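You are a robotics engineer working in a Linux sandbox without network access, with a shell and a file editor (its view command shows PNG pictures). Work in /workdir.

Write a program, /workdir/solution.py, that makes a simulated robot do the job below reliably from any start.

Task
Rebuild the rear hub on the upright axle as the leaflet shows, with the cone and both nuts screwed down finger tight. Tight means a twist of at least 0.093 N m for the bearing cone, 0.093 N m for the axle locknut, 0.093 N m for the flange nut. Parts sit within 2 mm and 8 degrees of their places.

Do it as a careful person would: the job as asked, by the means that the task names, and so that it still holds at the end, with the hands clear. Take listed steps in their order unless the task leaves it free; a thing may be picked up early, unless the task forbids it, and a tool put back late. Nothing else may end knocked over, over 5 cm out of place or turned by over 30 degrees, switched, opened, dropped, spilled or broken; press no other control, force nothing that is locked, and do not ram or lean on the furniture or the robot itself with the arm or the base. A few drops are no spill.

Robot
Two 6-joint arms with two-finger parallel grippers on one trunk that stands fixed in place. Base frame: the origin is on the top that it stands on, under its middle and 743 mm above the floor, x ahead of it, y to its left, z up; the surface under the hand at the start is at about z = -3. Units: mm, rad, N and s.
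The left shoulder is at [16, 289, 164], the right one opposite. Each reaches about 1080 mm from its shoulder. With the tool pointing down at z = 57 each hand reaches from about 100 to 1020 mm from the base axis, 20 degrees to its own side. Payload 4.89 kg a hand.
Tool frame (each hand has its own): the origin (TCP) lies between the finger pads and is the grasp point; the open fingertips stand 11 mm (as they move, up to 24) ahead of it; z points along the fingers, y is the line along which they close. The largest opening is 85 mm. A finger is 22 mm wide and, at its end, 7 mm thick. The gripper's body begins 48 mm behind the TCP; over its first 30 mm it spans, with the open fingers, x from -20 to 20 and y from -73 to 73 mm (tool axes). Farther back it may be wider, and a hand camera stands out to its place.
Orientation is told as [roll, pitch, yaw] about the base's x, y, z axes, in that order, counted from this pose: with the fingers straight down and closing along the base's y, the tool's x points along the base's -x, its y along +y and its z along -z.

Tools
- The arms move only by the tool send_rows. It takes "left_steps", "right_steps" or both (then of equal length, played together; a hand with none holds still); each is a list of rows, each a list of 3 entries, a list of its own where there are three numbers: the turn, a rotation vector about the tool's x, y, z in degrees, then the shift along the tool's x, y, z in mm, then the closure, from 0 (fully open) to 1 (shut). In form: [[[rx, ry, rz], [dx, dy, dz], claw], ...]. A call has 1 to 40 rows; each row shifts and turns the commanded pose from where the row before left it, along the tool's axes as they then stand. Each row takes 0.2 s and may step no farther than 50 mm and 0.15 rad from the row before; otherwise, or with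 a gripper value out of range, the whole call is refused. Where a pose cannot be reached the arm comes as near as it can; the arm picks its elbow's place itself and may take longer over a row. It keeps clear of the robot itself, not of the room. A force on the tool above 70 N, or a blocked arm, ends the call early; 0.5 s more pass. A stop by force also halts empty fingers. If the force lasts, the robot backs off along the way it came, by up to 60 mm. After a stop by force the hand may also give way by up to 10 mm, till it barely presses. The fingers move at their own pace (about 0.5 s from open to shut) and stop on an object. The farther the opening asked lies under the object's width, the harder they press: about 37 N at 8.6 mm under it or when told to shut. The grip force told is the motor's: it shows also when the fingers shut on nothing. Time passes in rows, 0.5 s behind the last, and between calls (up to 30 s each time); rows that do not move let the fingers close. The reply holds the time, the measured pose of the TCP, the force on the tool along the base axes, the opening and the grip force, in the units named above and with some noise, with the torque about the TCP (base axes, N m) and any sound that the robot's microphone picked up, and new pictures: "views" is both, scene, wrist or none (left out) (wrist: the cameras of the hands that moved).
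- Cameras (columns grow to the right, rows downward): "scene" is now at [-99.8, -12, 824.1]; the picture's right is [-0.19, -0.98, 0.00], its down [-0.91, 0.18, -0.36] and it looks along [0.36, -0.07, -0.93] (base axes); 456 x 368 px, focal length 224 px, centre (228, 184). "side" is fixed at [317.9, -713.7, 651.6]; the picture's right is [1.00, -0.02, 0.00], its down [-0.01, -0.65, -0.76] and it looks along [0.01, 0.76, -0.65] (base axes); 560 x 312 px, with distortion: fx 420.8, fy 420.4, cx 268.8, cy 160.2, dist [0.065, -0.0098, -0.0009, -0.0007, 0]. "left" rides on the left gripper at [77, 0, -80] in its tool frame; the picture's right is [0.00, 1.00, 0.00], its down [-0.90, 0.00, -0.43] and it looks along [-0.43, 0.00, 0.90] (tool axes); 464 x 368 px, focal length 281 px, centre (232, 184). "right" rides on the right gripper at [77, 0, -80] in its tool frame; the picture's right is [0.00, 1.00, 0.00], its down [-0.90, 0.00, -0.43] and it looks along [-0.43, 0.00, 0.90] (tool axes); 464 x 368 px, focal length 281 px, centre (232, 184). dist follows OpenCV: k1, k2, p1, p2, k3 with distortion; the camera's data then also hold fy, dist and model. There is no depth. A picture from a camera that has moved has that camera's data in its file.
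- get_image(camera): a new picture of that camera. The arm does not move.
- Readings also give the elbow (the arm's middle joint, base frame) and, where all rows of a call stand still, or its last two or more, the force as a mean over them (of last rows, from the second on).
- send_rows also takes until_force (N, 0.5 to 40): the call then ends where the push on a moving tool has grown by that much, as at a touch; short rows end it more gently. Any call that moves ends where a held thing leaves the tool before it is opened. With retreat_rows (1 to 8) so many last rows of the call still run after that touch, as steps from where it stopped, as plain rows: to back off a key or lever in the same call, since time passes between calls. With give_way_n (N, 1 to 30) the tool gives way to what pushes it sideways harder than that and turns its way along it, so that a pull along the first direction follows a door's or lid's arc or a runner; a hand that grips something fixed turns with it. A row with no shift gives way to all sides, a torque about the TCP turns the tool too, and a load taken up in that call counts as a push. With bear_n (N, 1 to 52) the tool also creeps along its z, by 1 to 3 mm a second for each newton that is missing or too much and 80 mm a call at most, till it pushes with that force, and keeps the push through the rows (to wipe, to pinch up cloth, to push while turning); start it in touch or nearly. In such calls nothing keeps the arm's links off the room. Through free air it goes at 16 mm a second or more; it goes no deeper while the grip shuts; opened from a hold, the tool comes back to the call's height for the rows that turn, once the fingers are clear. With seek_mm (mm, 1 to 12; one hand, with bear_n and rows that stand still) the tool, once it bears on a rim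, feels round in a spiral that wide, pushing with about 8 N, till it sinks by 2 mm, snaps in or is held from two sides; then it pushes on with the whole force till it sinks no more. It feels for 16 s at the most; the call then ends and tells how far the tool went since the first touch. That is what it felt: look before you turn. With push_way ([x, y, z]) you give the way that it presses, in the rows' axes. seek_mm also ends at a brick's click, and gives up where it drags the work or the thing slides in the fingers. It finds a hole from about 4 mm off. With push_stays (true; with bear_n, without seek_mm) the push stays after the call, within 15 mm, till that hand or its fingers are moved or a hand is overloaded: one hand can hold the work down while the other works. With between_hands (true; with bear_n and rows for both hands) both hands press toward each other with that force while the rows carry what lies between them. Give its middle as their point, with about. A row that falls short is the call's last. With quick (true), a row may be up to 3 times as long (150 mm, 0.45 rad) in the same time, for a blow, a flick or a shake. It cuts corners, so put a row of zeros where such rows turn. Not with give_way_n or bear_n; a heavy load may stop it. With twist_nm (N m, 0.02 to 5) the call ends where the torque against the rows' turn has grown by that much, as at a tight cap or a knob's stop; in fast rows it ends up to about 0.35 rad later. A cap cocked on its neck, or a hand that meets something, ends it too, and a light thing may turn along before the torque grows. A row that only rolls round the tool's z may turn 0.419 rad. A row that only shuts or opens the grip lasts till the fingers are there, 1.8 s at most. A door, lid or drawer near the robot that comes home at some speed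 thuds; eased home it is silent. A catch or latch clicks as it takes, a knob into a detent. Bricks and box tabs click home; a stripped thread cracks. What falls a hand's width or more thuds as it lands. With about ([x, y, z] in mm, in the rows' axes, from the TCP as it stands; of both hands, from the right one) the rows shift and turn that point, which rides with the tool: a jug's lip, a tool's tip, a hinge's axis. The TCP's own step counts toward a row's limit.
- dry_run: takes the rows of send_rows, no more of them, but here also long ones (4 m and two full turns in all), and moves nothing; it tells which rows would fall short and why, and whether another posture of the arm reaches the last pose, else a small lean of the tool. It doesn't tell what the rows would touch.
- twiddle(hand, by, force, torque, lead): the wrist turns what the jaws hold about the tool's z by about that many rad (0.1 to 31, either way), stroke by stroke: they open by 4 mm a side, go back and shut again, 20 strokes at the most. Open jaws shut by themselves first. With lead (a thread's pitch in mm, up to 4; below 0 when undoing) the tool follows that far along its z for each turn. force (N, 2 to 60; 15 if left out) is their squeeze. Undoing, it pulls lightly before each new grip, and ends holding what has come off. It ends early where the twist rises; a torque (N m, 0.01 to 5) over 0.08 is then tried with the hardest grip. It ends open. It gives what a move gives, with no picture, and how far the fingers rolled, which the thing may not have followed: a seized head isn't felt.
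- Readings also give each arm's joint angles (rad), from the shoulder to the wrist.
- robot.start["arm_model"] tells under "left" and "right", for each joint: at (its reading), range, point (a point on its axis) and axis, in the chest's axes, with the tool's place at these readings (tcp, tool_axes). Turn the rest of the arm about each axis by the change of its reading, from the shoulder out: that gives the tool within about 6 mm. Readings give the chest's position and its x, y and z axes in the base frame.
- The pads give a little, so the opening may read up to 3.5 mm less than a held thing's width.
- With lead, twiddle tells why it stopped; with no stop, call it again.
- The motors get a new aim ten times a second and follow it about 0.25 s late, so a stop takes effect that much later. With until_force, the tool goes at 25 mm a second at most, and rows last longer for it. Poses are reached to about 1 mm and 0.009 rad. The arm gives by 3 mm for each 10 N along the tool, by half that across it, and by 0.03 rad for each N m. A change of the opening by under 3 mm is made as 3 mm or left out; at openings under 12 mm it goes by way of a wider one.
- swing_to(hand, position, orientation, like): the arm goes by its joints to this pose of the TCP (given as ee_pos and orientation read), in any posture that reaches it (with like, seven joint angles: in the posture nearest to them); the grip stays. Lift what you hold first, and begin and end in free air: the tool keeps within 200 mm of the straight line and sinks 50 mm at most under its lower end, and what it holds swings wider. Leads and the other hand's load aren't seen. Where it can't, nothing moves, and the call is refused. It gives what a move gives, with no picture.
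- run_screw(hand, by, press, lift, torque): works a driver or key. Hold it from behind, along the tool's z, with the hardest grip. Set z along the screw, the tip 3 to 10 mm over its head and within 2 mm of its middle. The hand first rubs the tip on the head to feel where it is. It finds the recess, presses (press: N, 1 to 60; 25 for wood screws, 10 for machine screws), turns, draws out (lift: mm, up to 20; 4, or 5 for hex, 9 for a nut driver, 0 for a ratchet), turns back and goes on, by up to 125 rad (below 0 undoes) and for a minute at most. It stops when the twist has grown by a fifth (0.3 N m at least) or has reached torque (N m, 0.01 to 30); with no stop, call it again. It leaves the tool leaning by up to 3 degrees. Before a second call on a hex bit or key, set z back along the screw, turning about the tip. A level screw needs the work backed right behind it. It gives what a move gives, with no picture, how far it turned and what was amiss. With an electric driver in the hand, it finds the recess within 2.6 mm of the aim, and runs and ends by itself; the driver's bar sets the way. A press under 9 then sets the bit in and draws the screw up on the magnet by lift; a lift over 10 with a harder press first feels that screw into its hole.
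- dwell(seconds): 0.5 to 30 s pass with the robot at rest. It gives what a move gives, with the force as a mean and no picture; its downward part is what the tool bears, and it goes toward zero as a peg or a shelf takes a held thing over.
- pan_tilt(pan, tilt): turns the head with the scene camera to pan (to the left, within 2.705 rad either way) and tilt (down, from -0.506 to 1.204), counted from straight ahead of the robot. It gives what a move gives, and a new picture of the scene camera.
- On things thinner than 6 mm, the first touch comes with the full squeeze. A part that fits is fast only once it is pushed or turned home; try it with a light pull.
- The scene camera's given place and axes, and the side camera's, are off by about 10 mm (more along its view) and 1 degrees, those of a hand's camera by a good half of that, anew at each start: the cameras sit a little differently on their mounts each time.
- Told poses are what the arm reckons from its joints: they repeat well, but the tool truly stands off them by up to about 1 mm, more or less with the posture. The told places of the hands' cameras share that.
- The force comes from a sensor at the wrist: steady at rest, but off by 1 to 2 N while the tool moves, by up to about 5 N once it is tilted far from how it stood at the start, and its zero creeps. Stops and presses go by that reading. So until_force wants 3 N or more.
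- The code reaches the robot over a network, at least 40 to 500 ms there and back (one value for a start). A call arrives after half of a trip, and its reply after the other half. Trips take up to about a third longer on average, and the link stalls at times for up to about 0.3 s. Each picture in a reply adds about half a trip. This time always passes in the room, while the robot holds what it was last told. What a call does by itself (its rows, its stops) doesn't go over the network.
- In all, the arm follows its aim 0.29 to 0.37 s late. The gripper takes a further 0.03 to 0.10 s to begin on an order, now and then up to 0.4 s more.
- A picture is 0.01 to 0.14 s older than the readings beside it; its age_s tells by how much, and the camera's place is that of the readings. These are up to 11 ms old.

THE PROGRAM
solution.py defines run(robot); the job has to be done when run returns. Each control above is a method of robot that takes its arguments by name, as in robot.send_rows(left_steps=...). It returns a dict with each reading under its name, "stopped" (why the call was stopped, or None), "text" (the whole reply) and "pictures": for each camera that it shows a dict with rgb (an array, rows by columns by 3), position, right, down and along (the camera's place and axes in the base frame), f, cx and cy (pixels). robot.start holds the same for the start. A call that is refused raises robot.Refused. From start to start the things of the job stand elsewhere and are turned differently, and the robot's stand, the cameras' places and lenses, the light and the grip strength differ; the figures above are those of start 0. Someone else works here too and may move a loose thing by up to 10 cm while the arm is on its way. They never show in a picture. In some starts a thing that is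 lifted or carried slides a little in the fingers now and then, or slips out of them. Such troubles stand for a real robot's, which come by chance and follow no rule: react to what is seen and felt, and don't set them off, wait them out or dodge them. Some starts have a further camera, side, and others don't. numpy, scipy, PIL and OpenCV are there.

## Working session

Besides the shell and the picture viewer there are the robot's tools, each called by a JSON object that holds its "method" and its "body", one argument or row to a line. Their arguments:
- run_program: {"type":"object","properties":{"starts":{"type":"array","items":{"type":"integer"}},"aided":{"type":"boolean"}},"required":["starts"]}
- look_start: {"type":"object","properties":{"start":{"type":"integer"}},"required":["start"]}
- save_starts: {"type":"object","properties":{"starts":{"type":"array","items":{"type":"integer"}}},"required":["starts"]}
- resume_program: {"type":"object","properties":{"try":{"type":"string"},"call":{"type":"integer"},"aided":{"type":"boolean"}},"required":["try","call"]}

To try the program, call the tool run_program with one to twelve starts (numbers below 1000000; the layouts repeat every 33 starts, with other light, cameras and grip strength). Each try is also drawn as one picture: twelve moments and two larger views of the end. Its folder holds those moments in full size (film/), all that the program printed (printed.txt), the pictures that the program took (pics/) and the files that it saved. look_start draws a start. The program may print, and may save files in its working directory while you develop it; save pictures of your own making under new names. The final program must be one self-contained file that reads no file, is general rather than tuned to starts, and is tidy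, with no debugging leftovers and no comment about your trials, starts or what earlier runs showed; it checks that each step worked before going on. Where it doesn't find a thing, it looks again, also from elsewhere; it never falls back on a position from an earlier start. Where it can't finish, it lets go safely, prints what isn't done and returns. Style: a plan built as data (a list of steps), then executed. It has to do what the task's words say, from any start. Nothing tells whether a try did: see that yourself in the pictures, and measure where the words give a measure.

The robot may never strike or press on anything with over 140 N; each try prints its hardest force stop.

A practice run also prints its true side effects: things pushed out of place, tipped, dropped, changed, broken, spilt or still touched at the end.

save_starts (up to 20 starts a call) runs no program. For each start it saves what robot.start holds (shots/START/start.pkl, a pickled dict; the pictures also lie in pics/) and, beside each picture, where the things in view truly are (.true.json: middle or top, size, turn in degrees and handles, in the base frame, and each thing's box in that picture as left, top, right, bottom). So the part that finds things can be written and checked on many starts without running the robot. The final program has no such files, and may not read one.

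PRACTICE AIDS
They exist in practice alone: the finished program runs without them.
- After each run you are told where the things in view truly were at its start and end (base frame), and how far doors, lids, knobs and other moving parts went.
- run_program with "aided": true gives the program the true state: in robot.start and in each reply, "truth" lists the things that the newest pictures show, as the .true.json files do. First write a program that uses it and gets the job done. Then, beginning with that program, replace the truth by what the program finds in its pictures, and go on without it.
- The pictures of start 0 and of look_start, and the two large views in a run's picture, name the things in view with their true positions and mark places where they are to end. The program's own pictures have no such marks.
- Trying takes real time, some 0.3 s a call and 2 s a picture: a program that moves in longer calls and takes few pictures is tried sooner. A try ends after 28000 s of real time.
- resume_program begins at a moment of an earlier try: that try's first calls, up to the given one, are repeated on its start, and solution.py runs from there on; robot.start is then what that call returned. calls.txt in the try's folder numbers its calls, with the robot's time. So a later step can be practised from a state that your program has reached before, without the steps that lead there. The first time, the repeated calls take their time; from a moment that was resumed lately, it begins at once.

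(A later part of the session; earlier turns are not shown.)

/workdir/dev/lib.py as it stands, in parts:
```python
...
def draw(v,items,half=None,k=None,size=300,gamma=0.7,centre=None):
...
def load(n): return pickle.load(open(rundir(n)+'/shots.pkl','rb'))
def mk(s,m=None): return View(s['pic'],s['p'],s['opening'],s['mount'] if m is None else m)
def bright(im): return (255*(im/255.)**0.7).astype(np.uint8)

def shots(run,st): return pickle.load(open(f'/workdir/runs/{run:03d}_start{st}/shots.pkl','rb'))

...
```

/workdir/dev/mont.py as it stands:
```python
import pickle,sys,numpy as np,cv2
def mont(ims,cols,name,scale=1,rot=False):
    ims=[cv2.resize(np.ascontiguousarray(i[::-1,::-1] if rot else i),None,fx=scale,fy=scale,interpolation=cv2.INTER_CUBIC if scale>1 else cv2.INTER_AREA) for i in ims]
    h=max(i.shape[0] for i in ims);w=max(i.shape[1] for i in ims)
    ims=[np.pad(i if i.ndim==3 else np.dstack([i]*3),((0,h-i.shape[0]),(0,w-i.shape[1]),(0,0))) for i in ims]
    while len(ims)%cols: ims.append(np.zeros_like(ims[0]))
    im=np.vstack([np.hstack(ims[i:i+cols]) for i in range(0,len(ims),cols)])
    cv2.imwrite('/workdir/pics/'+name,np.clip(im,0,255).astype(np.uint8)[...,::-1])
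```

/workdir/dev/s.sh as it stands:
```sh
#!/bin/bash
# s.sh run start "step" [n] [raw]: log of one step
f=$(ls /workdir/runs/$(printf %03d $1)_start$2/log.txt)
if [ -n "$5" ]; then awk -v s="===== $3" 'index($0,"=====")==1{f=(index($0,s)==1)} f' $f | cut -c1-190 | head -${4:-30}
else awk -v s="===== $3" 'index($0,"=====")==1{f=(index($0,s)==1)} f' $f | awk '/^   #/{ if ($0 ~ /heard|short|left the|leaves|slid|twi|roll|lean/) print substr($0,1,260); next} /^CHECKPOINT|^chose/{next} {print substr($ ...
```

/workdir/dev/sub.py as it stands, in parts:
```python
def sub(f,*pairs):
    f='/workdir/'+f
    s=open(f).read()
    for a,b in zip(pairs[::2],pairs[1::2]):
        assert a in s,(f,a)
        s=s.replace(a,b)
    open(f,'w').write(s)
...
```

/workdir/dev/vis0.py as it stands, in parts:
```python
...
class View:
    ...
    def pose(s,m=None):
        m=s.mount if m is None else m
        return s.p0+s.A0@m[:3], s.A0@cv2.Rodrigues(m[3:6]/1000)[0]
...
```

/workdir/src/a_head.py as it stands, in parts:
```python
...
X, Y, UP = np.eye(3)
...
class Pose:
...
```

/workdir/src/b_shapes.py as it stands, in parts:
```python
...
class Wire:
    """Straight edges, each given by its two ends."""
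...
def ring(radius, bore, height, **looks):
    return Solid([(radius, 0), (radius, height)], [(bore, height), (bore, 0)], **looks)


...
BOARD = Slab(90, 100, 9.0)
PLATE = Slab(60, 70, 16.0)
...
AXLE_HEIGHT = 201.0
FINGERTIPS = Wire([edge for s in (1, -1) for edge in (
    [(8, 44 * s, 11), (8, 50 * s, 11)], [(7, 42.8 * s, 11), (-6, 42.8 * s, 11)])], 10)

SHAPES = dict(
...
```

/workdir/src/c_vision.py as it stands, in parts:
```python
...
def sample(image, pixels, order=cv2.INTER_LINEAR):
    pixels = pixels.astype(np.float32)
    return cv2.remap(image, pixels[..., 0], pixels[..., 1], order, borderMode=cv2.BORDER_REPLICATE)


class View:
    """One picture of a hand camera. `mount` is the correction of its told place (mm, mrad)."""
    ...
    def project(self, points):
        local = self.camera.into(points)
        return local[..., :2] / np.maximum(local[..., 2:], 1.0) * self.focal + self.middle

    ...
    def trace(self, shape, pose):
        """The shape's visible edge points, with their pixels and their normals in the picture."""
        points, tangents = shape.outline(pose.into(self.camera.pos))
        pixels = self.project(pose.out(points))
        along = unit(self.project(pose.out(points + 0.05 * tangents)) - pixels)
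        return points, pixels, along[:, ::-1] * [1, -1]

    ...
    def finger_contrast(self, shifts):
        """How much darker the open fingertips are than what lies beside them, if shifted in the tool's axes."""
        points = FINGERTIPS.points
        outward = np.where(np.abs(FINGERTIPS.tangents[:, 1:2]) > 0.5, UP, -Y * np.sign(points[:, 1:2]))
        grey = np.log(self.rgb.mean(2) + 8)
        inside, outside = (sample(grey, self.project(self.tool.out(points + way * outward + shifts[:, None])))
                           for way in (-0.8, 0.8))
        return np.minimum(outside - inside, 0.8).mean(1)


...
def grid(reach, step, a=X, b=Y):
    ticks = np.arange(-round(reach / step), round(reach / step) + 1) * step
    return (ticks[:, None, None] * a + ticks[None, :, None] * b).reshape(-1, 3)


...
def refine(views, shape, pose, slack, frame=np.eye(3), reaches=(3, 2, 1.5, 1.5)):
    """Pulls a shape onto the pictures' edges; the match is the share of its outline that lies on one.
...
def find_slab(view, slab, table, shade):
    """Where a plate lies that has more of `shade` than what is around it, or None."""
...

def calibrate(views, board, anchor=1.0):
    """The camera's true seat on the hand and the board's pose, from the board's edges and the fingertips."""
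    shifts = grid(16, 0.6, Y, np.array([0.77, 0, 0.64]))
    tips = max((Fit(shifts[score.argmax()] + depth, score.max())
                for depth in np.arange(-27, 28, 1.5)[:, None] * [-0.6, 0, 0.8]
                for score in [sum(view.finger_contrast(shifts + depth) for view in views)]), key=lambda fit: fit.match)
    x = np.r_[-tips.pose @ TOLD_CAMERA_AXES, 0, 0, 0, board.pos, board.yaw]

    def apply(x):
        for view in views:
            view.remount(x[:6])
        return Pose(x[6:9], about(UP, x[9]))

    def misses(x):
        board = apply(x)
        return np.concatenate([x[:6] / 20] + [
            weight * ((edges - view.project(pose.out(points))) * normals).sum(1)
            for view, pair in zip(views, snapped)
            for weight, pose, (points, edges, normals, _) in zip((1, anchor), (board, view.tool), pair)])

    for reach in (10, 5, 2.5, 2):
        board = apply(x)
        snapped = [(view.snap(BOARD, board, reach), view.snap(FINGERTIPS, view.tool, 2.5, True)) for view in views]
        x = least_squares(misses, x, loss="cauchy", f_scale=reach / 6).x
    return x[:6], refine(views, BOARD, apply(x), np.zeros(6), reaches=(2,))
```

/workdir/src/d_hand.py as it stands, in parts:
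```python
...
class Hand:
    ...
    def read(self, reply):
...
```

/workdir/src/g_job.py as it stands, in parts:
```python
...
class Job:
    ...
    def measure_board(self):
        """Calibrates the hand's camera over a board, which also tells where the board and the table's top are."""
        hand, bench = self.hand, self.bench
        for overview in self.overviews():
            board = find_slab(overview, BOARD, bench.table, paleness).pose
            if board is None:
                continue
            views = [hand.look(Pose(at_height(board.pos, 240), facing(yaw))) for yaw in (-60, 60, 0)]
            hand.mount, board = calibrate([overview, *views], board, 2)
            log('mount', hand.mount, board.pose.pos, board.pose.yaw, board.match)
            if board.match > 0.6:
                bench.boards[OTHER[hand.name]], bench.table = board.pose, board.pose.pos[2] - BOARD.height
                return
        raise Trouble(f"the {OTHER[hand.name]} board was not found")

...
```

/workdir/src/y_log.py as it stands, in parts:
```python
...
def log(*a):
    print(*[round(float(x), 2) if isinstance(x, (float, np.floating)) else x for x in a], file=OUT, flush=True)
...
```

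```bash
cd /workdir/dev; cat > t1.py <<'E'
from lib import *
import json
zs=[]
for n in range(60):
    for f in glob.glob(f'/workdir/shots/{n}/pics/*.true.json'):
        T=json.load(open(f))
        T=T if isinstance(T,list) else T.get('things',T)
        t=[t for t in T if t['name']=='axle stand']
        if t: zs.append(t[0]['foot_top_z'][0]); break
print(sorted(zs))
def fc(self, shifts):
    points = FINGERTIPS.points
    outward = np.where(np.abs(FINGERTIPS.tangents[:, 1:2]) > 0.5, UP, -Y * np.sign(points[:, 1:2]))
    grey = np.log(self.rgb.mean(2) + 8)
    def at(p): return sample(grey, self.project(self.tool.out(p + shifts[:, None])))
    inside, outside = at(points-0.8*outward),at(points+0.8*outward)
    beyond=at(points[::3]+8*UP)
    a=np.minimum(outside - inside, 0.8).mean(1)
    b=np.minimum(beyond - inside[:,::3], 0.8).mean(1)
    return a,a+b/2
shifts = grid(18, 0.6, Y, np.array([0.77, 0, 0.64]))
D=np.arange(-27, 28, 1.5)
R=[]
for n in range(60):
    d=pickle.load(open(f'/workdir/shots/{n}/start.pkl','rb'))
    for h in ('left','right'):
        v=View(d['pictures'][h],np.array(d[h+'_ee_pos']),85,np.zeros(6))
        sc=np.array([fc(v,shifts+x*np.array([-0.6,0,0.8])) for x in D])
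        out=[]
        for k in (0,1):
            m=sc[:,k].max(1); i=m.argmax(); s=shifts[sc[i,k].argmax()]
            out+= [D[i],s[1],s[0]/.77,m[i],m[np.abs(D-D[i])>7].max()]
        R.append(out)
        if out[8]-out[9]<0.2 or abs(out[0]-out[5])>2 or out[3]-out[4]<0.2: print(n,h,np.array(out))
R=np.array(R); print(R.mean(0),R.std(0),np.abs(R).max(0))
E
time python3 t1.py
```

```text
[-8.0, -6.0]
0 left [-7.5  -3.   -3.6   0.62  0.51 -7.5  -3.   -3.    0.95  0.71]
0 right [-25.5   -4.8  -18.     0.46   0.35 -27.    -3.6  -18.     0.69   0.58]
1 left [ 24.   -18.     5.4    0.54   0.54  -7.5   -4.8    3.6    0.86   0.79]
2 left [  1.5    3.   -10.2    0.55   0.51   1.5    3.   -10.2    0.86   0.78]
3 left [  1.5    0.6   -8.4    0.44   0.4  -25.5   10.8   -6.     0.68   0.64]
3 right [ 0.    0.   -0.6   0.62  0.45  0.    0.   -0.6   0.88  0.61]
4 left [ 9.   -3.    3.6   0.59  0.59  9.   -3.    3.    0.93  0.89]
5 left [-1.5   4.2  -1.8   0.55  0.46 -3.    4.8  -1.8   0.86  0.73]
5 right [-1.5  -3.6   3.6   0.49  0.46  0.   -4.2   3.    0.8   0.73]
6 left [-24.    -5.4  -16.2    0.63   0.58 -24.    -5.4  -16.2    0.95   0.88]
6 right [ 3.   -2.4  -4.2   0.33  0.27  3.   -2.4  -3.    0.54  0.44]
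7 left [ -1.5   -5.4   -0.6    0.46   0.44 -16.5    1.8   -0.6    0.71   0.65]
9 left [ 7.5   3.   -8.4   0.36  0.31  7.5   3.   -6.    0.6   0.47]
9 right [4.5  1.8  0.   0.48 0.45 4.5  1.8  0.   0.69 0.67]
10 left [ 1.5  -3.    3.    0.51  0.44  0.   -3.    2.4   0.8   0.64]
10 right [ 18.     4.8    1.2    0.36   0.35 -16.5   -7.8    1.2    0.55   0.54]
11 left [-1.5  -1.2   0.    0.57  0.49 -1.5  -1.2   0.    0.9   0.76]
12 right [-9.    3.   -3.    0.51  0.44 -9.    3.   -3.    0.8   0.7 ]
13 left [-1.5  -5.4  -4.2   0.35  0.32  1.5  -5.4  -8.4   0.55  0.52]
14 left [-6.    3.6  -3.    0.58  0.39 -6.    4.2  -3.    0.81  0.59]
14 right [ 3.    1.8  -7.2   0.54  0.47  3.    1.8  -7.2   0.68  0.65]
15 left [ 6.   -1.8   0.6   0.53  0.44  7.5  -1.8   0.6   0.81  0.65]
15 right [-4.5  -4.2  -4.8   0.61  0.41 -3.   -4.8  -5.4   0.93  0.56]
16 right [  0.    -1.2    6.6    0.54   0.5  -27.    -1.2  -16.8    0.83   0.81]
17 left [ 4.5   6.6  -1.8   0.56  0.38  6.    6.6  -3.6   0.87  0.6 ]
17 right [-9.    0.    3.6   0.54  0.36 -9.    0.    3.6   0.72  0.47]
18 right [ 0.   -3.6   0.6   0.47  0.41  0.   -3.6   0.6   0.69  0.6 ]
20 right [-22.5   -3.6  -15.6    0.72   0.57 -22.5   -3.6  -15.6    1.09   0.88]
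21 left [-10.5    0.     4.8    0.64   0.44  -9.     0.6    4.8    1.01   0.71]
22 left [-12.    -6.6   -6.6    0.6    0.53 -12.    -6.6   -6.6    0.95   0.77]
23 left [-19.5    6.    -0.6    0.43   0.4  -19.5    6.    -0.6    0.67   0.62]
24 left [-16.5   -2.4    1.2    0.5    0.49 -16.5   -2.4    1.2    0.81   0.77]
25 right [-18.    -3.   -15.6    0.57   0.48 -18.    -3.   -15.6    0.87   0.79]
26 left [ 0.   -1.8   6.    0.72  0.56  1.5  -1.8   6.    1.06  0.93]
27 left [-7.5   3.6  -0.6   0.46  0.36 -4.5   3.6  -4.8   0.67  0.58]
27 right [-3.   -4.8   5.4   0.56  0.46 -3.   -4.8   5.4   0.85  0.68]
28 left [7.5  1.8  3.   0.61 0.53 7.5  1.8  3.   0.91 0.78]
28 right [-19.5   -4.8  -18.     0.47   0.46   3.     0.6    0.6    0.74   0.69]
29 left [ 3.   -0.6  -7.2   0.45  0.43  0.    0.6  -7.2   0.74  0.73]
30 right [-27.     3.   -18.     0.59   0.52 -27.     3.   -18.     0.9    0.79]
31 left [ 1.5  -3.6   0.6   0.47  0.37  3.   -3.6  -3.    0.73  0.53]
32 left [ 3.   -4.2   1.2   0.43  0.37  6.   -4.2  -3.    0.62  0.6 ]
33 left [-3.    4.8  -3.6   0.68  0.52 -3.    4.8  -3.6   0.96  0.74]
33 right [-27.     4.2  -18.     0.53   0.46 -27.     4.2  -18.     0.82   0.71]
34 left [-24.    -0.6  -13.2    0.6    0.47 -22.5   -0.6  -16.2    0.95   0.71]
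34 right [-9.    1.8  -1.2   0.5   0.42 -9.    1.8  -1.2   0.72  0.58]
35 left [ 0.    1.8  -3.6   0.52  0.51  0.    1.8  -3.6   0.8   0.75]
35 right [-1.5  -7.2   6.    0.64  0.45 -1.5  -7.2   6.    0.94  0.69]
36 left [ 7.5   1.2  -5.4   0.49  0.35  7.5   1.2  -5.4   0.74  0.57]
36 right [ 3.   -2.4   1.2   0.53  0.42  3.   -2.4   1.2   0.74  0.59]
37 right [-7.5   4.2   2.4   0.38  0.36 -4.5   4.2  -3.    0.57  0.53]
38 left [ 3.   -3.   -1.8   0.53  0.41  3.   -3.   -1.8   0.82  0.61]
38 right [ 7.5  -0.6  -1.8   0.4   0.29 10.5  -0.6  -6.    0.65  0.46]
39 left [-12.    -0.6    3.6    0.7    0.49 -12.    -0.6    3.6    0.93   0.79]
40 left [-1.5  -1.8   1.8   0.55  0.39 -1.5  -1.8   1.8   0.76  0.53]
41 right [-3.   -6.    6.    0.56  0.42 -3.   -6.    6.    0.88  0.65]
42 left [-4.5   1.8   4.8   0.6   0.43 -4.5   1.8   4.2   0.93  0.64]
42 right [-13.5    0.    -0.6    0.46   0.41 -12.     0.    -0.6    0.62   0.57]
43 left [ 4.5  -3.6   0.6   0.62  0.49  4.5  -3.6   0.6   0.87  0.67]
43 right [-3.   -2.4  -7.2   0.57  0.4  -1.5  -2.4  -8.4   0.83  0.58]
46 left [-22.5   -9.6  -15.6    0.62   0.54 -24.    -9.6  -15.6    0.93   0.82]
47 left [-4.5   1.2   0.6   0.62  0.59 -4.5   1.2   0.6   0.97  0.87]
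47 right [-19.5   -6.6    4.8    0.41   0.39  27.    10.8    5.4    0.65   0.64]
49 left [-25.5    0.6  -18.     0.62   0.61   6.     0.     1.8    0.96   0.93]
49 right [-18.    -4.2   -3.     0.54   0.51 -21.    -4.8   -3.     0.85   0.81]
50 left [ 0.   -1.2   1.8   0.46  0.37  0.   -1.2   1.2   0.77  0.64]
50 right [ 0.   -4.2  -1.2   0.38  0.29  3.   -4.2  -5.4   0.62  0.39]
51 left [-9.    0.   -4.2   0.49  0.48 -9.    0.   -4.2   0.73  0.69]
51 right [-6.   -8.4  -5.4   0.46  0.44 -7.5  -9.   -5.4   0.7   0.65]
52 left [-6.   -3.    0.6   0.56  0.41 -6.   -3.    0.6   0.77  0.56]
52 right [ 1.5   1.8  -6.6   0.5   0.42  1.5   1.8  -6.6   0.66  0.64]
53 right [-6.    3.6   0.    0.59  0.45 -6.    3.6   0.    0.89  0.77]
54 left [-3.   -6.   -1.2   0.53  0.34 -3.   -6.   -1.2   0.76  0.53]
54 right [-1.5  -4.2  -1.2   0.53  0.35 -1.5  -4.2  -1.2   0.75  0.49]
55 left [ 0.   -3.    0.6   0.62  0.45  0.   -3.    0.6   0.84  0.68]
55 right [ 4.5  -3.   -4.2   0.48  0.41  4.5  -3.   -4.2   0.72  0.65]
56 right [ 1.5  -0.6   3.    0.44  0.36  1.5  -0.6   3.    0.64  0.53]
57 left [-6.    1.8  -6.    0.59  0.43 -6.    1.8  -6.    0.85  0.66]
57 right [-21.     5.4  -13.2    0.65   0.47 -21.     5.4  -13.2    0.99   0.72]
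58 left [-9.    0.6  -3.6   0.7   0.48 -9.    0.6  -3.6   0.98  0.8 ]
58 right [12.   -4.2  -7.8   0.39  0.31 12.   -4.2  -8.4   0.64  0.43]
59 left [-6.   -1.8  -6.6   0.62  0.5  -6.   -1.8  -6.6   0.99  0.76]
[-4.09 -0.89 -3.26  0.58  0.43 -4.21 -0.55 -3.43  0.87  0.66] [10.34  3.91  6.33  0.1   0.07 10.54  3.86  6.08  0.15  0.11] [27.   18.   18.    0.78  0.61 27.   10.8  18.    1.18  0.93]
real	1m53.431s
user	1m37.144s
sys	0m11.897s
```

```bash
cd /workdir/dev; cat > t1.py <<'E'
from lib import *
S=shots(28,10)
W=Wire([edge for s in (1, -1) for edge in (
    [(8, 44 * s, 11), (8, 50 * s, 11)], [(7, 42.8 * s, 11), (-6, 42.8 * s, 11)],
    [(-11, 42.8 * s, 5), (-11, 42.8 * s, -24)], [(11,50.5*s,6),(11,50.5*s,-5)],
    [(10, 42.8 * s, -26.5), (-10, 42.8 * s, -26.5)])], 10)
ims=[]
for s,m in ((S[1],S[5]['mount']),(S[9],S[14]['mount'])):
    v=mk(s,m); im=cv2.resize(bright(v.rgb),None,fx=3,fy=3,interpolation=cv2.INTER_CUBIC)
    for p in v.trace(W,v.tool)[1]*3+1: cv2.circle(im,(int(round(p[0])),int(round(p[1]))),1,(0,255,255),-1)
    ims.append(im[600:])
cv2.imwrite('/tmp/a.png',np.vstack(ims)[...,::-1])
E
python3 t1.py
```

```text
(no output)
```

View /tmp/a.png

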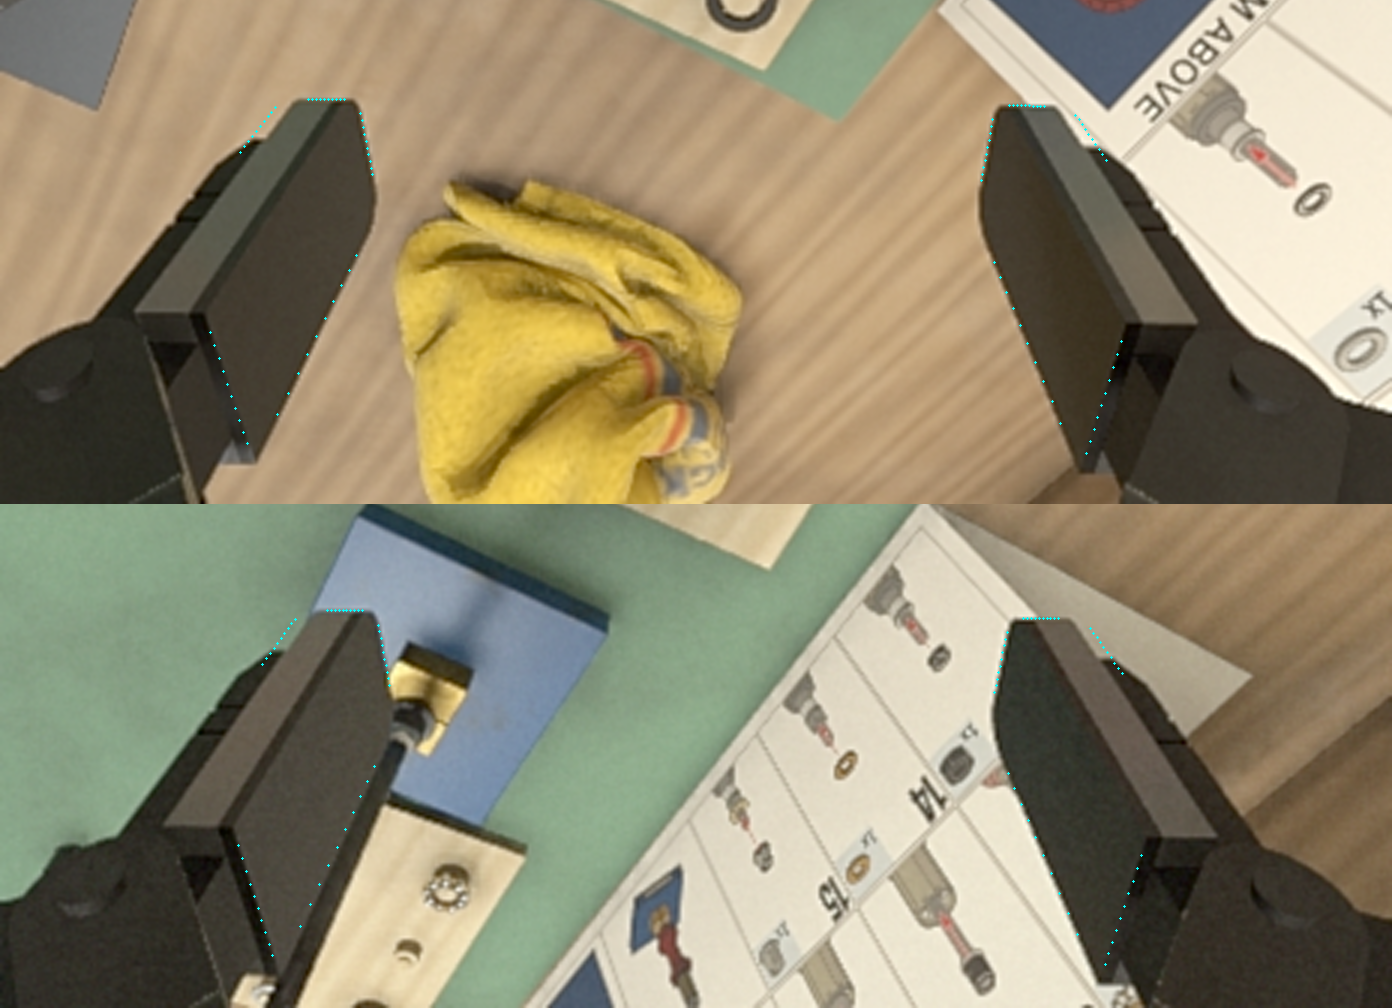

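```bash
cd /workdir/dev; cat > t1.py <<'E'
from lib import *
W=Wire([edge for s in (1, -1) for edge in (
    [(8, 44 * s, 11), (8, 50 * s, 11)], [(7, 42.8 * s, 11), (-6, 42.8 * s, 11)],
    [(-11, 42.8 * s, 5), (-11, 42.8 * s, -16)])], 6)
def fc(self, shifts):
    points = W.points
    outward = np.where(np.abs(W.tangents[:, 1:2]) > 0.5, 1.5*UP, -Y * np.sign(points[:, 1:2]))
    grey = np.log(self.rgb.max(2) + 60)
    def at(p): return sample(grey, self.project(self.tool.out(p + shifts[:, None])))
    inside, outside = at(points-0.9*outward),at(points+0.9*outward)
    return np.minimum(outside - inside, 0.45).mean(1)
shifts = grid(18, 0.75, Y, np.array([0.77, 0, 0.64]))
D=np.arange(-27, 28, 1.5)
R=[]
for n in range(60):
    d=pickle.load(open(f'/workdir/shots/{n}/start.pkl','rb'))
    for h in ('left','right'):
        v=View(d['pictures'][h],np.array(d[h+'_ee_pos']),85,np.zeros(6))
        sc=np.array([fc(v,shifts+x*np.array([-0.6,0,0.8])) for x in D])
        m=sc.max(1); i=m.argmax(); s=shifts[sc[i].argmax()]
        out= [D[i],s[1],s[0]/.77,m[i],m[np.abs(D-D[i])>7].max()/m[i]]
        R.append(out)
        if out[4]>0.75 or abs(out[0])>12: print(n,h,np.array(out))
R=np.array(R); print(R.mean(0),R.std(0),np.abs(R).max(0))
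E
time python3 t1.py
```

```text
7 right [13.5   5.25  1.5   0.36  0.73]
9 right [4.5  2.25 0.   0.35 0.76]
22 left [-13.5   -6.75  -6.     0.4    0.61]
24 left [-16.5   -2.25   1.5    0.39   0.68]
25 right [13.5  -3.    3.75  0.36  0.59]
30 right [4.5  3.   3.   0.28 0.85]
32 right [6.   2.25 5.25 0.33 0.77]
37 right [-7.5   3.75  2.25  0.32  0.75]
42 right [ 3.    6.75 -0.75  0.33  0.85]
44 left [-15.     0.    -6.     0.43   0.55]
45 left [ 4.5  -6.75  4.5   0.32  0.81]
49 right [-1.5   3.75 -3.75  0.34  0.78]
51 right [12.   -2.25 -6.    0.32  0.79]
55 right [ 4.5  -3.   -4.5   0.33  0.77]
57 right [9.   5.25 7.5  0.29 0.77]
[ 0.42 -0.54 -0.32  0.37  0.64] [6.06 3.43 3.93 0.04 0.07] [16.5   9.    9.75  0.44  0.85]
real	1m13.679s
user	1m12.120s
sys	0m0.354s
```

```bash
cd /workdir/dev; cat sub.py; cat > e1.py <<'E'
from sub import *
sub('b_shapes','''FINGERTIPS = Wire([edge for s in (1, -1) for edge in (
    [(8, 44 * s, 11), (8, 50 * s, 11)], [(7, 42.8 * s, 11), (-6, 42.8 * s, 11)])], 10)
''','''TIP_EDGES = [edge for s in (1, -1) for edge in (
    [(8, 44 * s, 11), (8, 50 * s, 11)], [(7, 42.8 * s, 11), (-6, 42.8 * s, 11)])]
FINGERTIPS = Wire(TIP_EDGES, 10)
PADS = Wire(TIP_EDGES + [[(-11, 42.8 * s, 5), (-11, 42.8 * s, -16)] for s in (1, -1)], 6)
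''')
sub('c_vision','''        """How much darker the open fingertips are than what lies beside them, if shifted in the tool's axes."""
        points = FINGERTIPS.points
        outward = np.where(np.abs(FINGERTIPS.tangents[:, 1:2]) > 0.5, UP, -Y * np.sign(points[:, 1:2]))
        grey = np.log(self.rgb.mean(2) + 8)
        inside, outside = (sample(grey, self.project(self.tool.out(points + way * outward + shifts[:, None])))
                           for way in (-0.8, 0.8))
        return np.minimum(outside - inside, 0.8).mean(1)
''','''        """How much darker the open fingers' pads are than what lies beside them, if shifted in the tool's axes."""
        outward = np.where(np.abs(PADS.tangents[:, 1:2]) > 0.5, 1.5 * UP, -Y * np.sign(PADS.points[:, 1:2]))
        grey = np.log(self.rgb.max(2) + 60)
        inside, outside = (sample(grey, self.project(self.tool.out(PADS.points + way * outward + shifts[:, None])))
                           for way in (-0.9, 0.9))
        return np.minimum(outside - inside, 0.45).mean(1)
''')
sub('c_vision','def calibrate(views, board, anchor=1.0):','def calibrate(views, board):')
sub('c_vision','zip((1, anchor), ','zip((1, 2), ')
sub('g_job','calibrate([overview, *views], board, 2)','calibrate([overview, *views], board)')
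E
python3 e1.py
cat > t1.py <<'E'
from lib import *
for f in sorted(glob.glob('/workdir/runs/02[78]*/shots.pkl')):
    S=[s for s in pickle.load(open(f,'rb')) if s['tag']=='survey']
    for h in ('left','right'):
        H=[s for s in S if s['hand']==h]
        views=[mk(s,np.zeros(6)) for s in H[:4]]
        b=find_slab(views[0],BOARD,-5,paleness); p=find_slab(views[0],PLATE,-5,blueness)
        rb=refine(views[:1],BOARD,b.pose,[9,9,9,0,0,5],reaches=(6,3,2,2)); rp=refine(views[:1],PLATE,p.pose,[9,9,9,0,0,5],reaches=(6,3,2,2))
        m,fit=calibrate(views,rb.pose)
        print(f[14:26],h,np.array([b.match,rb.match,p.match,rp.match]),m-H[4]['mount'],fit.pose.pos[2].round(1),round(fit.match,2))
E
time python3 t1.py
```

```text
def sub(f,*pairs):
    f='/workdir/'+f
    s=open(f).read()
    for a,b in zip(pairs[::2],pairs[1::2]):
        assert a in s,(f,a)
        s=s.replace(a,b)
    open(f,'w').write(s)
def cut(f,a,b,new):
    f='/workdir/'+f
    s=open(f).read(); i=s.index(a); j=s.index(b,i) if b else len(s)
    open(f,'w').write(s[:i]+new+s[j:])
027_start0/s left [0.39 0.99 0.38 0.96] [-0.04 -0.01 -0.01 -0.03  0.22 -0.45] 6.6 0.98
027_start0/s right [0.3  0.86 0.39 0.94] [-0.03 -0.01 -0.01 -0.04  0.17 -0.38] 6.3 0.85
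027_start1/s left [0.39 0.99 0.39 0.94] [ 0.01  0.   -0.   -0.01 -0.06  0.12] 0.5 0.99
027_start1/s right [0.31 0.88 0.38 0.94] [-0.01 -0.01 -0.01 -0.04  0.06 -0.12] -0.3 0.89
027_start11/ left [0.36 0.99 0.39 0.92] [-0.01 -0.01 -0.01 -0.01  0.07 -0.22] 2.3 0.99
027_start11/ right [0.32 0.86 0.38 0.92] [-0.02 -0.01 -0.01 -0.04  0.12 -0.28] 2.7 0.85
027_start13/ left [0.39 0.99 0.37 0.91] [-0.02  0.    0.01  0.01  0.12 -0.22] -0.0 0.99
027_start13/ right [0.33 0.87 0.39 0.92] [-0.08  0.01  0.02  0.02  0.4  -0.92] -0.1 0.91
027_start14/ left [0.4  0.98 0.38 0.98] [-0.03  0.01  0.    0.01  0.13 -0.29] -0.3 0.99
027_start14/ right [0.3  0.87 0.39 0.92] [-0.07  0.    0.   -0.01  0.29 -0.75] 0.1 0.9
027_start15/ left [0.37 0.96 0.39 0.93] [ 0.   -0.    0.   -0.   -0.01  0.03] 7.7 0.97
027_start15/ right [0.29 0.89 0.38 0.92] [-0.04  0.01  0.02  0.03  0.16 -0.45] 8.4 0.89
027_start16/ left [0.38 0.96 0.39 0.95] [ 0.01 -0.02 -0.02 -0.07 -0.04  0.03] 4.2 0.99
027_start16/ right [0.29 0.87 0.38 0.96] [-0.   -0.    0.01  0.01  0.02 -0.06] 4.4 0.87
027_start2/s left [0.39 0.99 0.36 0.92] [-0.02  0.01  0.01  0.05  0.08 -0.14] 8.1 0.99
027_start2/s right [0.31 0.85 0.36 0.97] [ 0.   -0.01 -0.   -0.02 -0.01  0.06] 7.5 0.87
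027_start27/ left [0.38 0.99 0.39 0.94] [-0.02 -0.   -0.01 -0.01  0.07 -0.09] 1.0 0.99
027_start27/ right [0.31 0.85 0.38 0.93] [-0.01 -0.02 -0.03 -0.09  0.04 -0.07] 1.3 0.88
027_start28/ left [0.37 0.98 0.39 0.93] [-0.07 -0.01 -0.02 -0.03  0.35 -0.78] 7.0 0.96
027_start28/ right [0.31 0.88 0.38 0.95] [-0.05 -0.02 -0.02 -0.08  0.24 -0.46] 7.6 0.88
027_start3/s left [0.39 1.   0.39 0.95] [-0.04 -0.01 -0.01 -0.01  0.18 -0.34] 4.5 0.99
027_start3/s right [0.31 0.9  0.39 0.96] [-0.06  0.01 -0.    0.01  0.31 -0.63] 4.4 0.89
027_start8/s left [0.39 0.99 0.39 0.95] [ 0.03  0.    0.01  0.02 -0.12  0.24] 4.9 0.99
027_start8/s right [0.31 0.84 0.38 0.96] [-0.   -0.02 -0.02 -0.07 -0.01  0.09] 5.6 0.88
028_start10/ left [0.4  0.98 0.39 0.91] [-0.04  0.01 -0.    0.04  0.19 -0.43] 7.4 0.99
028_start10/ right [0.31 0.9  0.39 0.97] [-0.01 -0.    0.   -0.01  0.01  0.02] 7.6 0.9
028_start12/ left [0.38 0.98 0.39 0.95] [-0.02  0.    0.01  0.02  0.09 -0.27] 4.4 0.99
028_start12/ right [0.29 0.9  0.38 0.94] [ 0.01 -0.   -0.01 -0.   -0.06  0.14] 4.0 0.89
028_start17/ left [0.38 0.98 0.39 0.94] [ 0.05  0.    0.01  0.01 -0.2   0.45] 7.8 0.99
028_start17/ right [0.27 0.83 0.37 0.97] [ 0.   -0.   -0.   -0.   -0.03  0.08] 8.0 0.82
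028_start18/ left [0.39 0.98 0.26 0.85] [-0.01  0.01  0.01  0.02  0.08 -0.2 ] 3.9 0.99
028_start18/ right [0.32 0.87 0.39 0.93] [-0.01  0.    0.   -0.    0.05 -0.14] 4.7 0.89
028_start23/ left [0.39 0.96 0.39 0.94] [-0.01 -0.01 -0.01 -0.03  0.11 -0.36] 5.2 0.98
028_start23/ right [0.3  0.89 0.39 0.96] [-0.01 -0.01 -0.01 -0.05  0.07 -0.15] 5.6 0.89
028_start6/s left [0.38 0.99 0.39 0.93] [-0.04 -0.01 -0.01 -0.02  0.21 -0.48] -36.4 0.97
028_start6/s right [0.31 0.88 0.38 0.93] [ 0.46  1.98 -0.52 18.1  -3.48  0.27] -0.1 0.85Traceback (most recent call last):
  File "/workdir/dev/e1.py", line 2, in <module>
    sub('b_shapes','''FINGERTIPS = Wire([edge for s in (1, -1) for edge in (
    ~~~^^^^^^^^^^^^^^^^^^^^^^^^^^^^^^^^^^^^^^^^^^^^^^^^^^^^^^^^^^^^^^^^^^^^^
        [(8, 44 * s, 11), (8, 50 * s, 11)], [(7, 42.8 * s, 11), (-6, 42.8 * s, 11)])], 10)
        ^^^^^^^^^^^^^^^^^^^^^^^^^^^^^^^^^^^^^^^^^^^^^^^^^^^^^^^^^^^^^^^^^^^^^^^^^^^^^^^^^^
    ...<3 lines>...
    PADS = Wire(TIP_EDGES + [[(-11, 42.8 * s, 5), (-11, 42.8 * s, -16)] for s in (1, -1)], 6)
    ^^^^^^^^^^^^^^^^^^^^^^^^^^^^^^^^^^^^^^^^^^^^^^^^^^^^^^^^^^^^^^^^^^^^^^^^^^^^^^^^^^^^^^^^^
    ''')
    ^^^^
  File "/workdir/dev/sub.py", line 3, in sub
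    s=open(f).read()
      ~~~~^^^
FileNotFoundError: [Errno 2] No such file or directory: '/workdir/b_shapes'

real	1m56.450s
user	1m46.872s
sys	0m6.751s
```

```bash
cd /workdir; dev/s.sh 28 10 serrated 60; echo; dev/s.sh 28 12 "axle lock" 40;  dev/s.sh 28 12 "bearing" 40
```

```text
===== serrated washer
   # 94 r 297.5 [176.5  51.9 392.6] F [-1.8 -0.1  0.8] Tz 0.11 o 48.7 0.0 right hand out of reach, approached as far as the arm can: row 15 (row 15: the arm would meet the other arm; short by 8.0 mm and 0.017 rad)
TROUBLE the right hand did not get to its place: fell short
   # 98 r 302.7 [176.1  51.2 393.9] F [-2.   0.2  0.8] Tz 0.11 o 48.7 0.0 right hand out of reach, approached as far as the arm can: row 2 (row 2: the arm would meet the other arm; short by 3.0 mm and 0.017 rad)
TROUBLE the right hand did not get to its place: fell short
   # 102 r 307.8 [176.1  51.2 394. ] F [-2.2 -0.2  0.9] Tz 0.13 o 48.7 0.0 right hand out of reach, approached as far as the arm can: row 2 (row 2: the arm would meet the other arm; short by 4.0 mm and 0.017 rad)
TROUBLE the right hand did not get to its place: fell short
   # 106 r 312.9 [176.1  51.2 394. ] F [-2.1 -0.1  1. ] Tz 0.13 o 48.7 0.1 right hand out of reach, approached as far as the arm can: row 2 (row 2: the arm would meet the other arm; short by 4.0 mm and 0.017 rad)
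TROUBLE the right hand did not get to its place: fell short
   # 110 r 318.0 [176.1  51.2 394. ] F [-2.2  0.2  0.6] Tz 0.12 o 48.7 0.1 right hand out of reach, approached as far as the arm can: row 2 (row 2: the arm would meet the other arm; short by 4.0 mm and 0.017 rad)
TROUBLE the right hand did not get to its place: fell short

===== axle locknut
peg [ 0.04 -0.27  0.49] 0.66
still there [-0.02  0.19  0.  ] 0.72
grasped 16.8 15.1
inhand 40 TRUE off [ 0.2  0.7 -0.9] tilt 0 0
   # 95 l 294.8 [290.7 -51.5 243. ] F [0.2 0.  0. ] Tz -0.01 o 23.7 0.0 heard: thud
DROPPED
peg [-1.44 -0.63 -0.56] 0.36
recognised [278.38 -99.3   11.71] 158.57 0.39 [] 
none [inf]
none [inf]
none [inf]
none [inf]
guess [-31.21  30.79  12.47] 90.0 0.47
none [inf inf inf inf inf inf inf inf inf inf]
none [inf inf inf inf inf inf inf inf inf inf]
guess [ 272.43 -102.36    4.95] 18.0 0.44
recognised [274.2  -97.54   9.95] 16.14 0.37 [] 
guess [159.15 417.15  12.47] 90.0 0.42
recognised [157.95 420.75  -0.53] 0.0 0.0 [] 
guess [376.85 339.15   3.47] 90.0 0.37
   # 138 r 414.0 [159.  416.6 231.8] F [-0.6 -0.2  0. ] Tz -0.01 o 85.3 0.2 right hand out of reach, approached as far as the arm can: row 2 (row 2: the arm would meet the robot's body; short by 13.0 mm and 0.0 rad)
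TROUBLE the right hand did not get to its place: fell short
none [inf]
none [inf]
none [inf]
none [inf]
guess [ 287.57 -246.79   -2.03] 0.0 0.44
recognised [ 292.34 -241.94    6.65] 55.13 0.37 [0.6398867109230263] 
guess [ 272.43 -102.36    4.95] 18.0 0.4
recognised [277.03 -97.88   5.2 ] 176.27 0.37 [] 
guess [-22.79  37.21   7.97] 90.0 0.37
none [inf inf inf inf inf inf inf inf inf inf]
none [inf inf inf inf inf inf inf inf inf inf]
guess [371.15 317.15  12.47] 90.0 0.35
none [inf inf inf inf inf inf inf inf inf inf]
recognised [366.34 319.88  11.42] 120.79 0.31 [0.4832493038089596] 
guess [ -6.79 -13.64   0.45] 18.0 0.31
none [inf inf inf inf inf inf inf inf inf inf]
none [inf inf inf inf inf inf inf inf inf inf]
===== bearing cone
recognised [ 343.29 -160.13    7.08] 6.11 0.5 [0.5877000496259622] 
none [inf]
none [inf]
none [inf]
none [inf]
guess [154.75 -80.    22.06] 18.0 0.29
recognised [149.12 -78.34   5.76] 73.79 0.23 [0.6510364319634857] 
guess [-39.51  18.49   9.27] 90.0 0.28
none [inf inf inf inf inf inf inf inf inf inf]
none [inf inf inf inf inf inf inf inf inf inf]
guess [ -9.02 -30.98  20.47] 0.0 0.24
none [inf inf inf inf inf inf inf inf inf inf]
none [inf inf inf inf inf inf inf inf inf inf]
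guess [-23.25  32.    21.77] 90.0 0.19
none [inf inf inf inf inf inf inf inf inf inf]
none [inf inf inf inf inf inf inf inf inf inf]
guess [ -8.98 -12.     9.27] 90.0 0.17
none [inf inf inf inf inf inf inf inf inf inf]
none [inf inf inf inf inf inf inf inf inf inf]
guess [ 342.95 -159.84   14.06] 18.0 0.75
recognised [ 342.82 -157.23    9.08] 20.83 0.49 [0.5889206731799943] 
guess [259.69 182.33   7.97] 180.0 0.71
recognised [256.36 181.5    9.2 ] 13.8 0.33 [0.6378618978671585] 
none [inf]
none [inf]
none [inf]
none [inf]
guess [ 241.51 -184.98    5.06] 18.0 0.67
recognised [ 241.28 -188.34    4.7 ] 0.41 0.72 [] 
still there [-0.02  0.05  0.  ] 0.65
grasped 16.0 18.5
inhand 116  0
   # 349 l 1083.5 [ 255.7 -142.3  217.1] F [0.4 1.1 0.3] Tz 0.0 o 23.7 0.0 heard: thud
DROPPED
recognised [ 244.71 -184.57    4.54] 124.5 0.24 [] 
none [inf]
none [inf]
none [inf]
none [inf]
```

```bash
cd /workdir/dev; cat > sub.py <<'E'
def path(f): return '/workdir/'+f if '/' in f else f'/workdir/src/{f}.py'
def sub(f,*pairs):
    f=path(f)
    s=open(f).read()
    for a,b in zip(pairs[::2],pairs[1::2]):
        assert a in s,(f,a)
        s=s.replace(a,b)
    open(f,'w').write(s)
def cut(f,a,b,new):
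    f=path(f)
    s=open(f).read(); i=s.index(a); j=s.index(b,i) if b else len(s)
    open(f,'w').write(s[:i]+new+s[j:])
E
python3 e1.py; cd ..; grep -B22 -A8 "===== serrated" runs/028_start10/log.txt | cut -c1-150; echo; for s in "flange" "second" "upper dust" "upper ball" "hub shell"; do dev/s.sh 28 18 "$s" 14; done
```

```text
   # 80 dry True [261.03 244.74  36.66] 3.75
chose 3.75 30.0 0.0 0.01 0.01
   # 81 r 266.5 [260.9 244.7  53. ] F [-0.7 -0.1  2. ] Tz -0.01 o 49.3 0.1
still there [-0.68  0.07  0.  ] 0.73
   # 82 r 268.6 [261.  245.   40.5] F [-1.3  0.2  2.1] Tz -0.03 o 49.3 0.1
   # 83 r 270.4 [261.  244.8  36.2] F [-1.4  0.   1.9] Tz -0.01 o 49.3 0.1
   # 84 r 272.3 [261.  244.7  36.2] F [-1.4 -0.2  1.8] Tz 0.01 o 41.2 0.1
   # 85 r 274.4 [261.  244.8  36.3] F [-2.1  0.4  2.2] Tz -0.04 o 36.9 20.9
grasped 36.9 20.9
inhand 36 TRUE off [-0.4 -0.  -1.3] tilt 0 0
   # 86 r 276.4 [261.2 244.7  52. ] F [-1.3  0.   1.1] Tz -0.04 o 36.9 20.3
   # 87 dry True [309.05 -41.41 142.89] -75.0
chose -75.0 30.07 0 0.33 0.33
   # 88 r 282.6 [307.6 -41.9 239.3] F [-2.   0.   1.4] Tz 0.18 o 36.9 20.8
inhand 37 TRUE off [ 0.3  0.  -1.3] tilt 1 0
RECOVERED 1
   # 89 dry True [139.24 154.31  30.45] -80.0
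chose -80.0 30.07 0.7 0.8 0.8
   # 90 r 288.0 [139.5 154.6  29.9] F [-2.1 -1.   1.7] Tz 0.2 o 36.9 20.3
   # 91 r 290.4 [139.6 154.8  24. ] F [-1.9 -1.4  2.5] Tz 0.2 o 36.9 20.4 stopped in row 8 (right hand): the force on the tool changed by as much as w
   # 92 r 292.0 [139.6 154.8  24. ] F [-2.1 -1.4  1.9] Tz 0.21 o 48.7 0.0
   # 93 r 293.6 [139.4 154.5  94.3] F [-2.4 -0.4  0.4] Tz 0.23 o 48.7 0.0
===== serrated washer
   # 94 r 297.5 [176.5  51.9 392.6] F [-1.8 -0.1  0.8] Tz 0.11 o 48.7 0.0 right hand out of reach, approached as far as the arm can: row 15 (row 15: t
TROUBLE the right hand did not get to its place: fell short
   # 95 r 298.9 [176.5  52.  392.7] F [-1.8 -0.1  0.7] Tz 0.12 o 48.7 0.1
   # 96 r 300.2 [176.5  52.  392.8] F [-1.8  0.   0.9] Tz 0.12 o 48.7 0.1
   # 97 r 301.4 [176.5  52.  392.8] F [-1.7 -0.1  0.7] Tz 0.11 o 48.7 0.1
   # 98 r 302.7 [176.1  51.2 393.9] F [-2.   0.2  0.8] Tz 0.11 o 48.7 0.0 right hand out of reach, approached as far as the arm can: row 2 (row 2: the
TROUBLE the right hand did not get to its place: fell short
   # 99 r 304.0 [176.1  51.2 394. ] F [-1.8 -0.1  0.6] Tz 0.12 o 48.7 0.2

===== flange nut
peg [-0.03 -0.44  0.63] 0.65
still there [ 0.01 -0.29  0.  ] 0.61
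grasped 14.8 22.5
inhand 23 TRUE off [-0.5  0.2  0. ] tilt 0 0
   # 42 l 166.3 [ 244.6 -116.7  153.3] F [-0.7 -0.5 -0.2] Tz -0.02 o 21.3 0.1 heard: thud
DROPPED
peg [-0.17  0.74 -0.17] 0.64
still there [ 0.03 -0.19  0.  ] 0.6
grasped 14.8 21.9
inhand 27 TRUE off [-0.5 -0.3  0.2] tilt 0 0
none [inf inf inf inf inf inf inf inf inf inf]
TROUBLE the left hand cannot get there
none [inf inf inf inf inf inf inf inf inf inf]
===== second thin washer
peg [0.72 0.02 0.18] 0.52
still there [-0.25 -0.2   0.  ] 0.56
grasped 17.2 17.5
inhand 46 TRUE off [-1.   0.1  0.1] tilt 0 0
   # 145 l 458.6 [ 295.  -116.3  202.6] F [-0.4 -1.  -0.8] Tz -0.01 o 23.7 0.0 heard: thud
DROPPED
peg [ 0.2  -2.34 -0.49] 0.34
recognised [ 296.86 -161.49    2.73] 42.78 0.36 [0.23573713765740192] TRUE off [ -9.9 -29.5   2.3] tilt 180
none [inf]
none [inf]
none [inf]
none [inf]
guess [ 286.   -193.57   -0.86] 18.0 0.93
===== upper dust seal
peg [ 3.62 -0.11  0.72] 0.64
still there [0.15 0.01 0.  ] 0.53
grasped 29.1 23.8
inhand 76 TRUE off [ 0.2 -0.1 -0.1] tilt 0 0
   # 236 l 700.9 [ 347.3 -120.1  157.7] F [ 0.1 -0.8 -1.2] Tz 0.0 o 35.1 0.0 heard: thud
DROPPED
peg [-0.19 -0.41 -0.27] 0.28
recognised [ 361.47 -164.05    5.94] 15.57 0.28 [] TRUE off [-5.5 11.   7.1] tilt 28
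none [inf]
none [inf]
none [inf]
none [inf]
guess [ 355.27 -150.81   19.52] 18.0 0.81
===== upper ball cage
peg [ 1.81 -0.27  0.7 ] 0.61
still there [-0.27 -0.09  0.  ] 0.57
grasped 25.5 23.4
inhand 107 TRUE off [-0.4 -0.4 -0.7] tilt 0 0
   # 334 l 974.0 [338.5  12.3 212.6] F [ 1.1 -0.5 -1.1] Tz -0.03 o 31.7 0.1 heard: thud
DROPPED
peg [-0.45  0.78 -0.05] 0.62
still there [ 0.11 -0.08  0.  ] 0.63
grasped 26.0 23.7
inhand 111 TRUE off [ 0.  -0.8 -0.6] tilt 0 0
none [inf inf inf inf inf inf inf inf inf inf]
TROUBLE the left hand cannot get there
none [inf inf inf inf inf inf inf inf inf inf]
===== hub shell
recognised [302.55 393.25  44.29] 0.06 0.62 [] TRUE off [-0.6 -0.2 -0.3] tilt 0
still there [-0.76 -0.1   0.  ] 0.52
grasped 18.5 23.8
inhand 131 TRUE off [-0.6  0.1 -0.3] tilt 0 0
DROPPED
recognised [304.18 392.23  30.03] 106.91 0.16 [] TRUE off [ -8.2 -78.2   4. ] tilt 90
none [inf]
none [inf]
none [inf]
none [inf]
guess [304.   390.81  24.86] 90.0 0.26
none [inf inf inf inf inf inf inf inf inf inf]
recognised [299.94 379.22  47.74] 71.15 0.13 [] TRUE off [ -3.9 -65.2 -13.7] tilt 90
```

```bash
cd /workdir/dev; cat > t1.py <<'E'
from lib import *
S=shots(28,12)
ims=[]
for i in (41,42,43):
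    v=mk(S[i]); ims.append(draw(v,[(ring(1,.5,1),Pose(np.array([276,-98,8.])))],half=70,size=400))
print([t for t in S[-1]['truth']+S[50]['truth']+S[45]['truth'] if 'lock' in t['name']])
ims2=[cv2.resize(bright(np.asarray(S[i]['pic']['rgb'])),(400,317)) for i in (44,45,46)]
cv2.imwrite('/tmp/a.png',np.vstack([np.hstack(ims),np.hstack(ims2)])[...,::-1])
E
python3 t1.py
```

```text
[]
```

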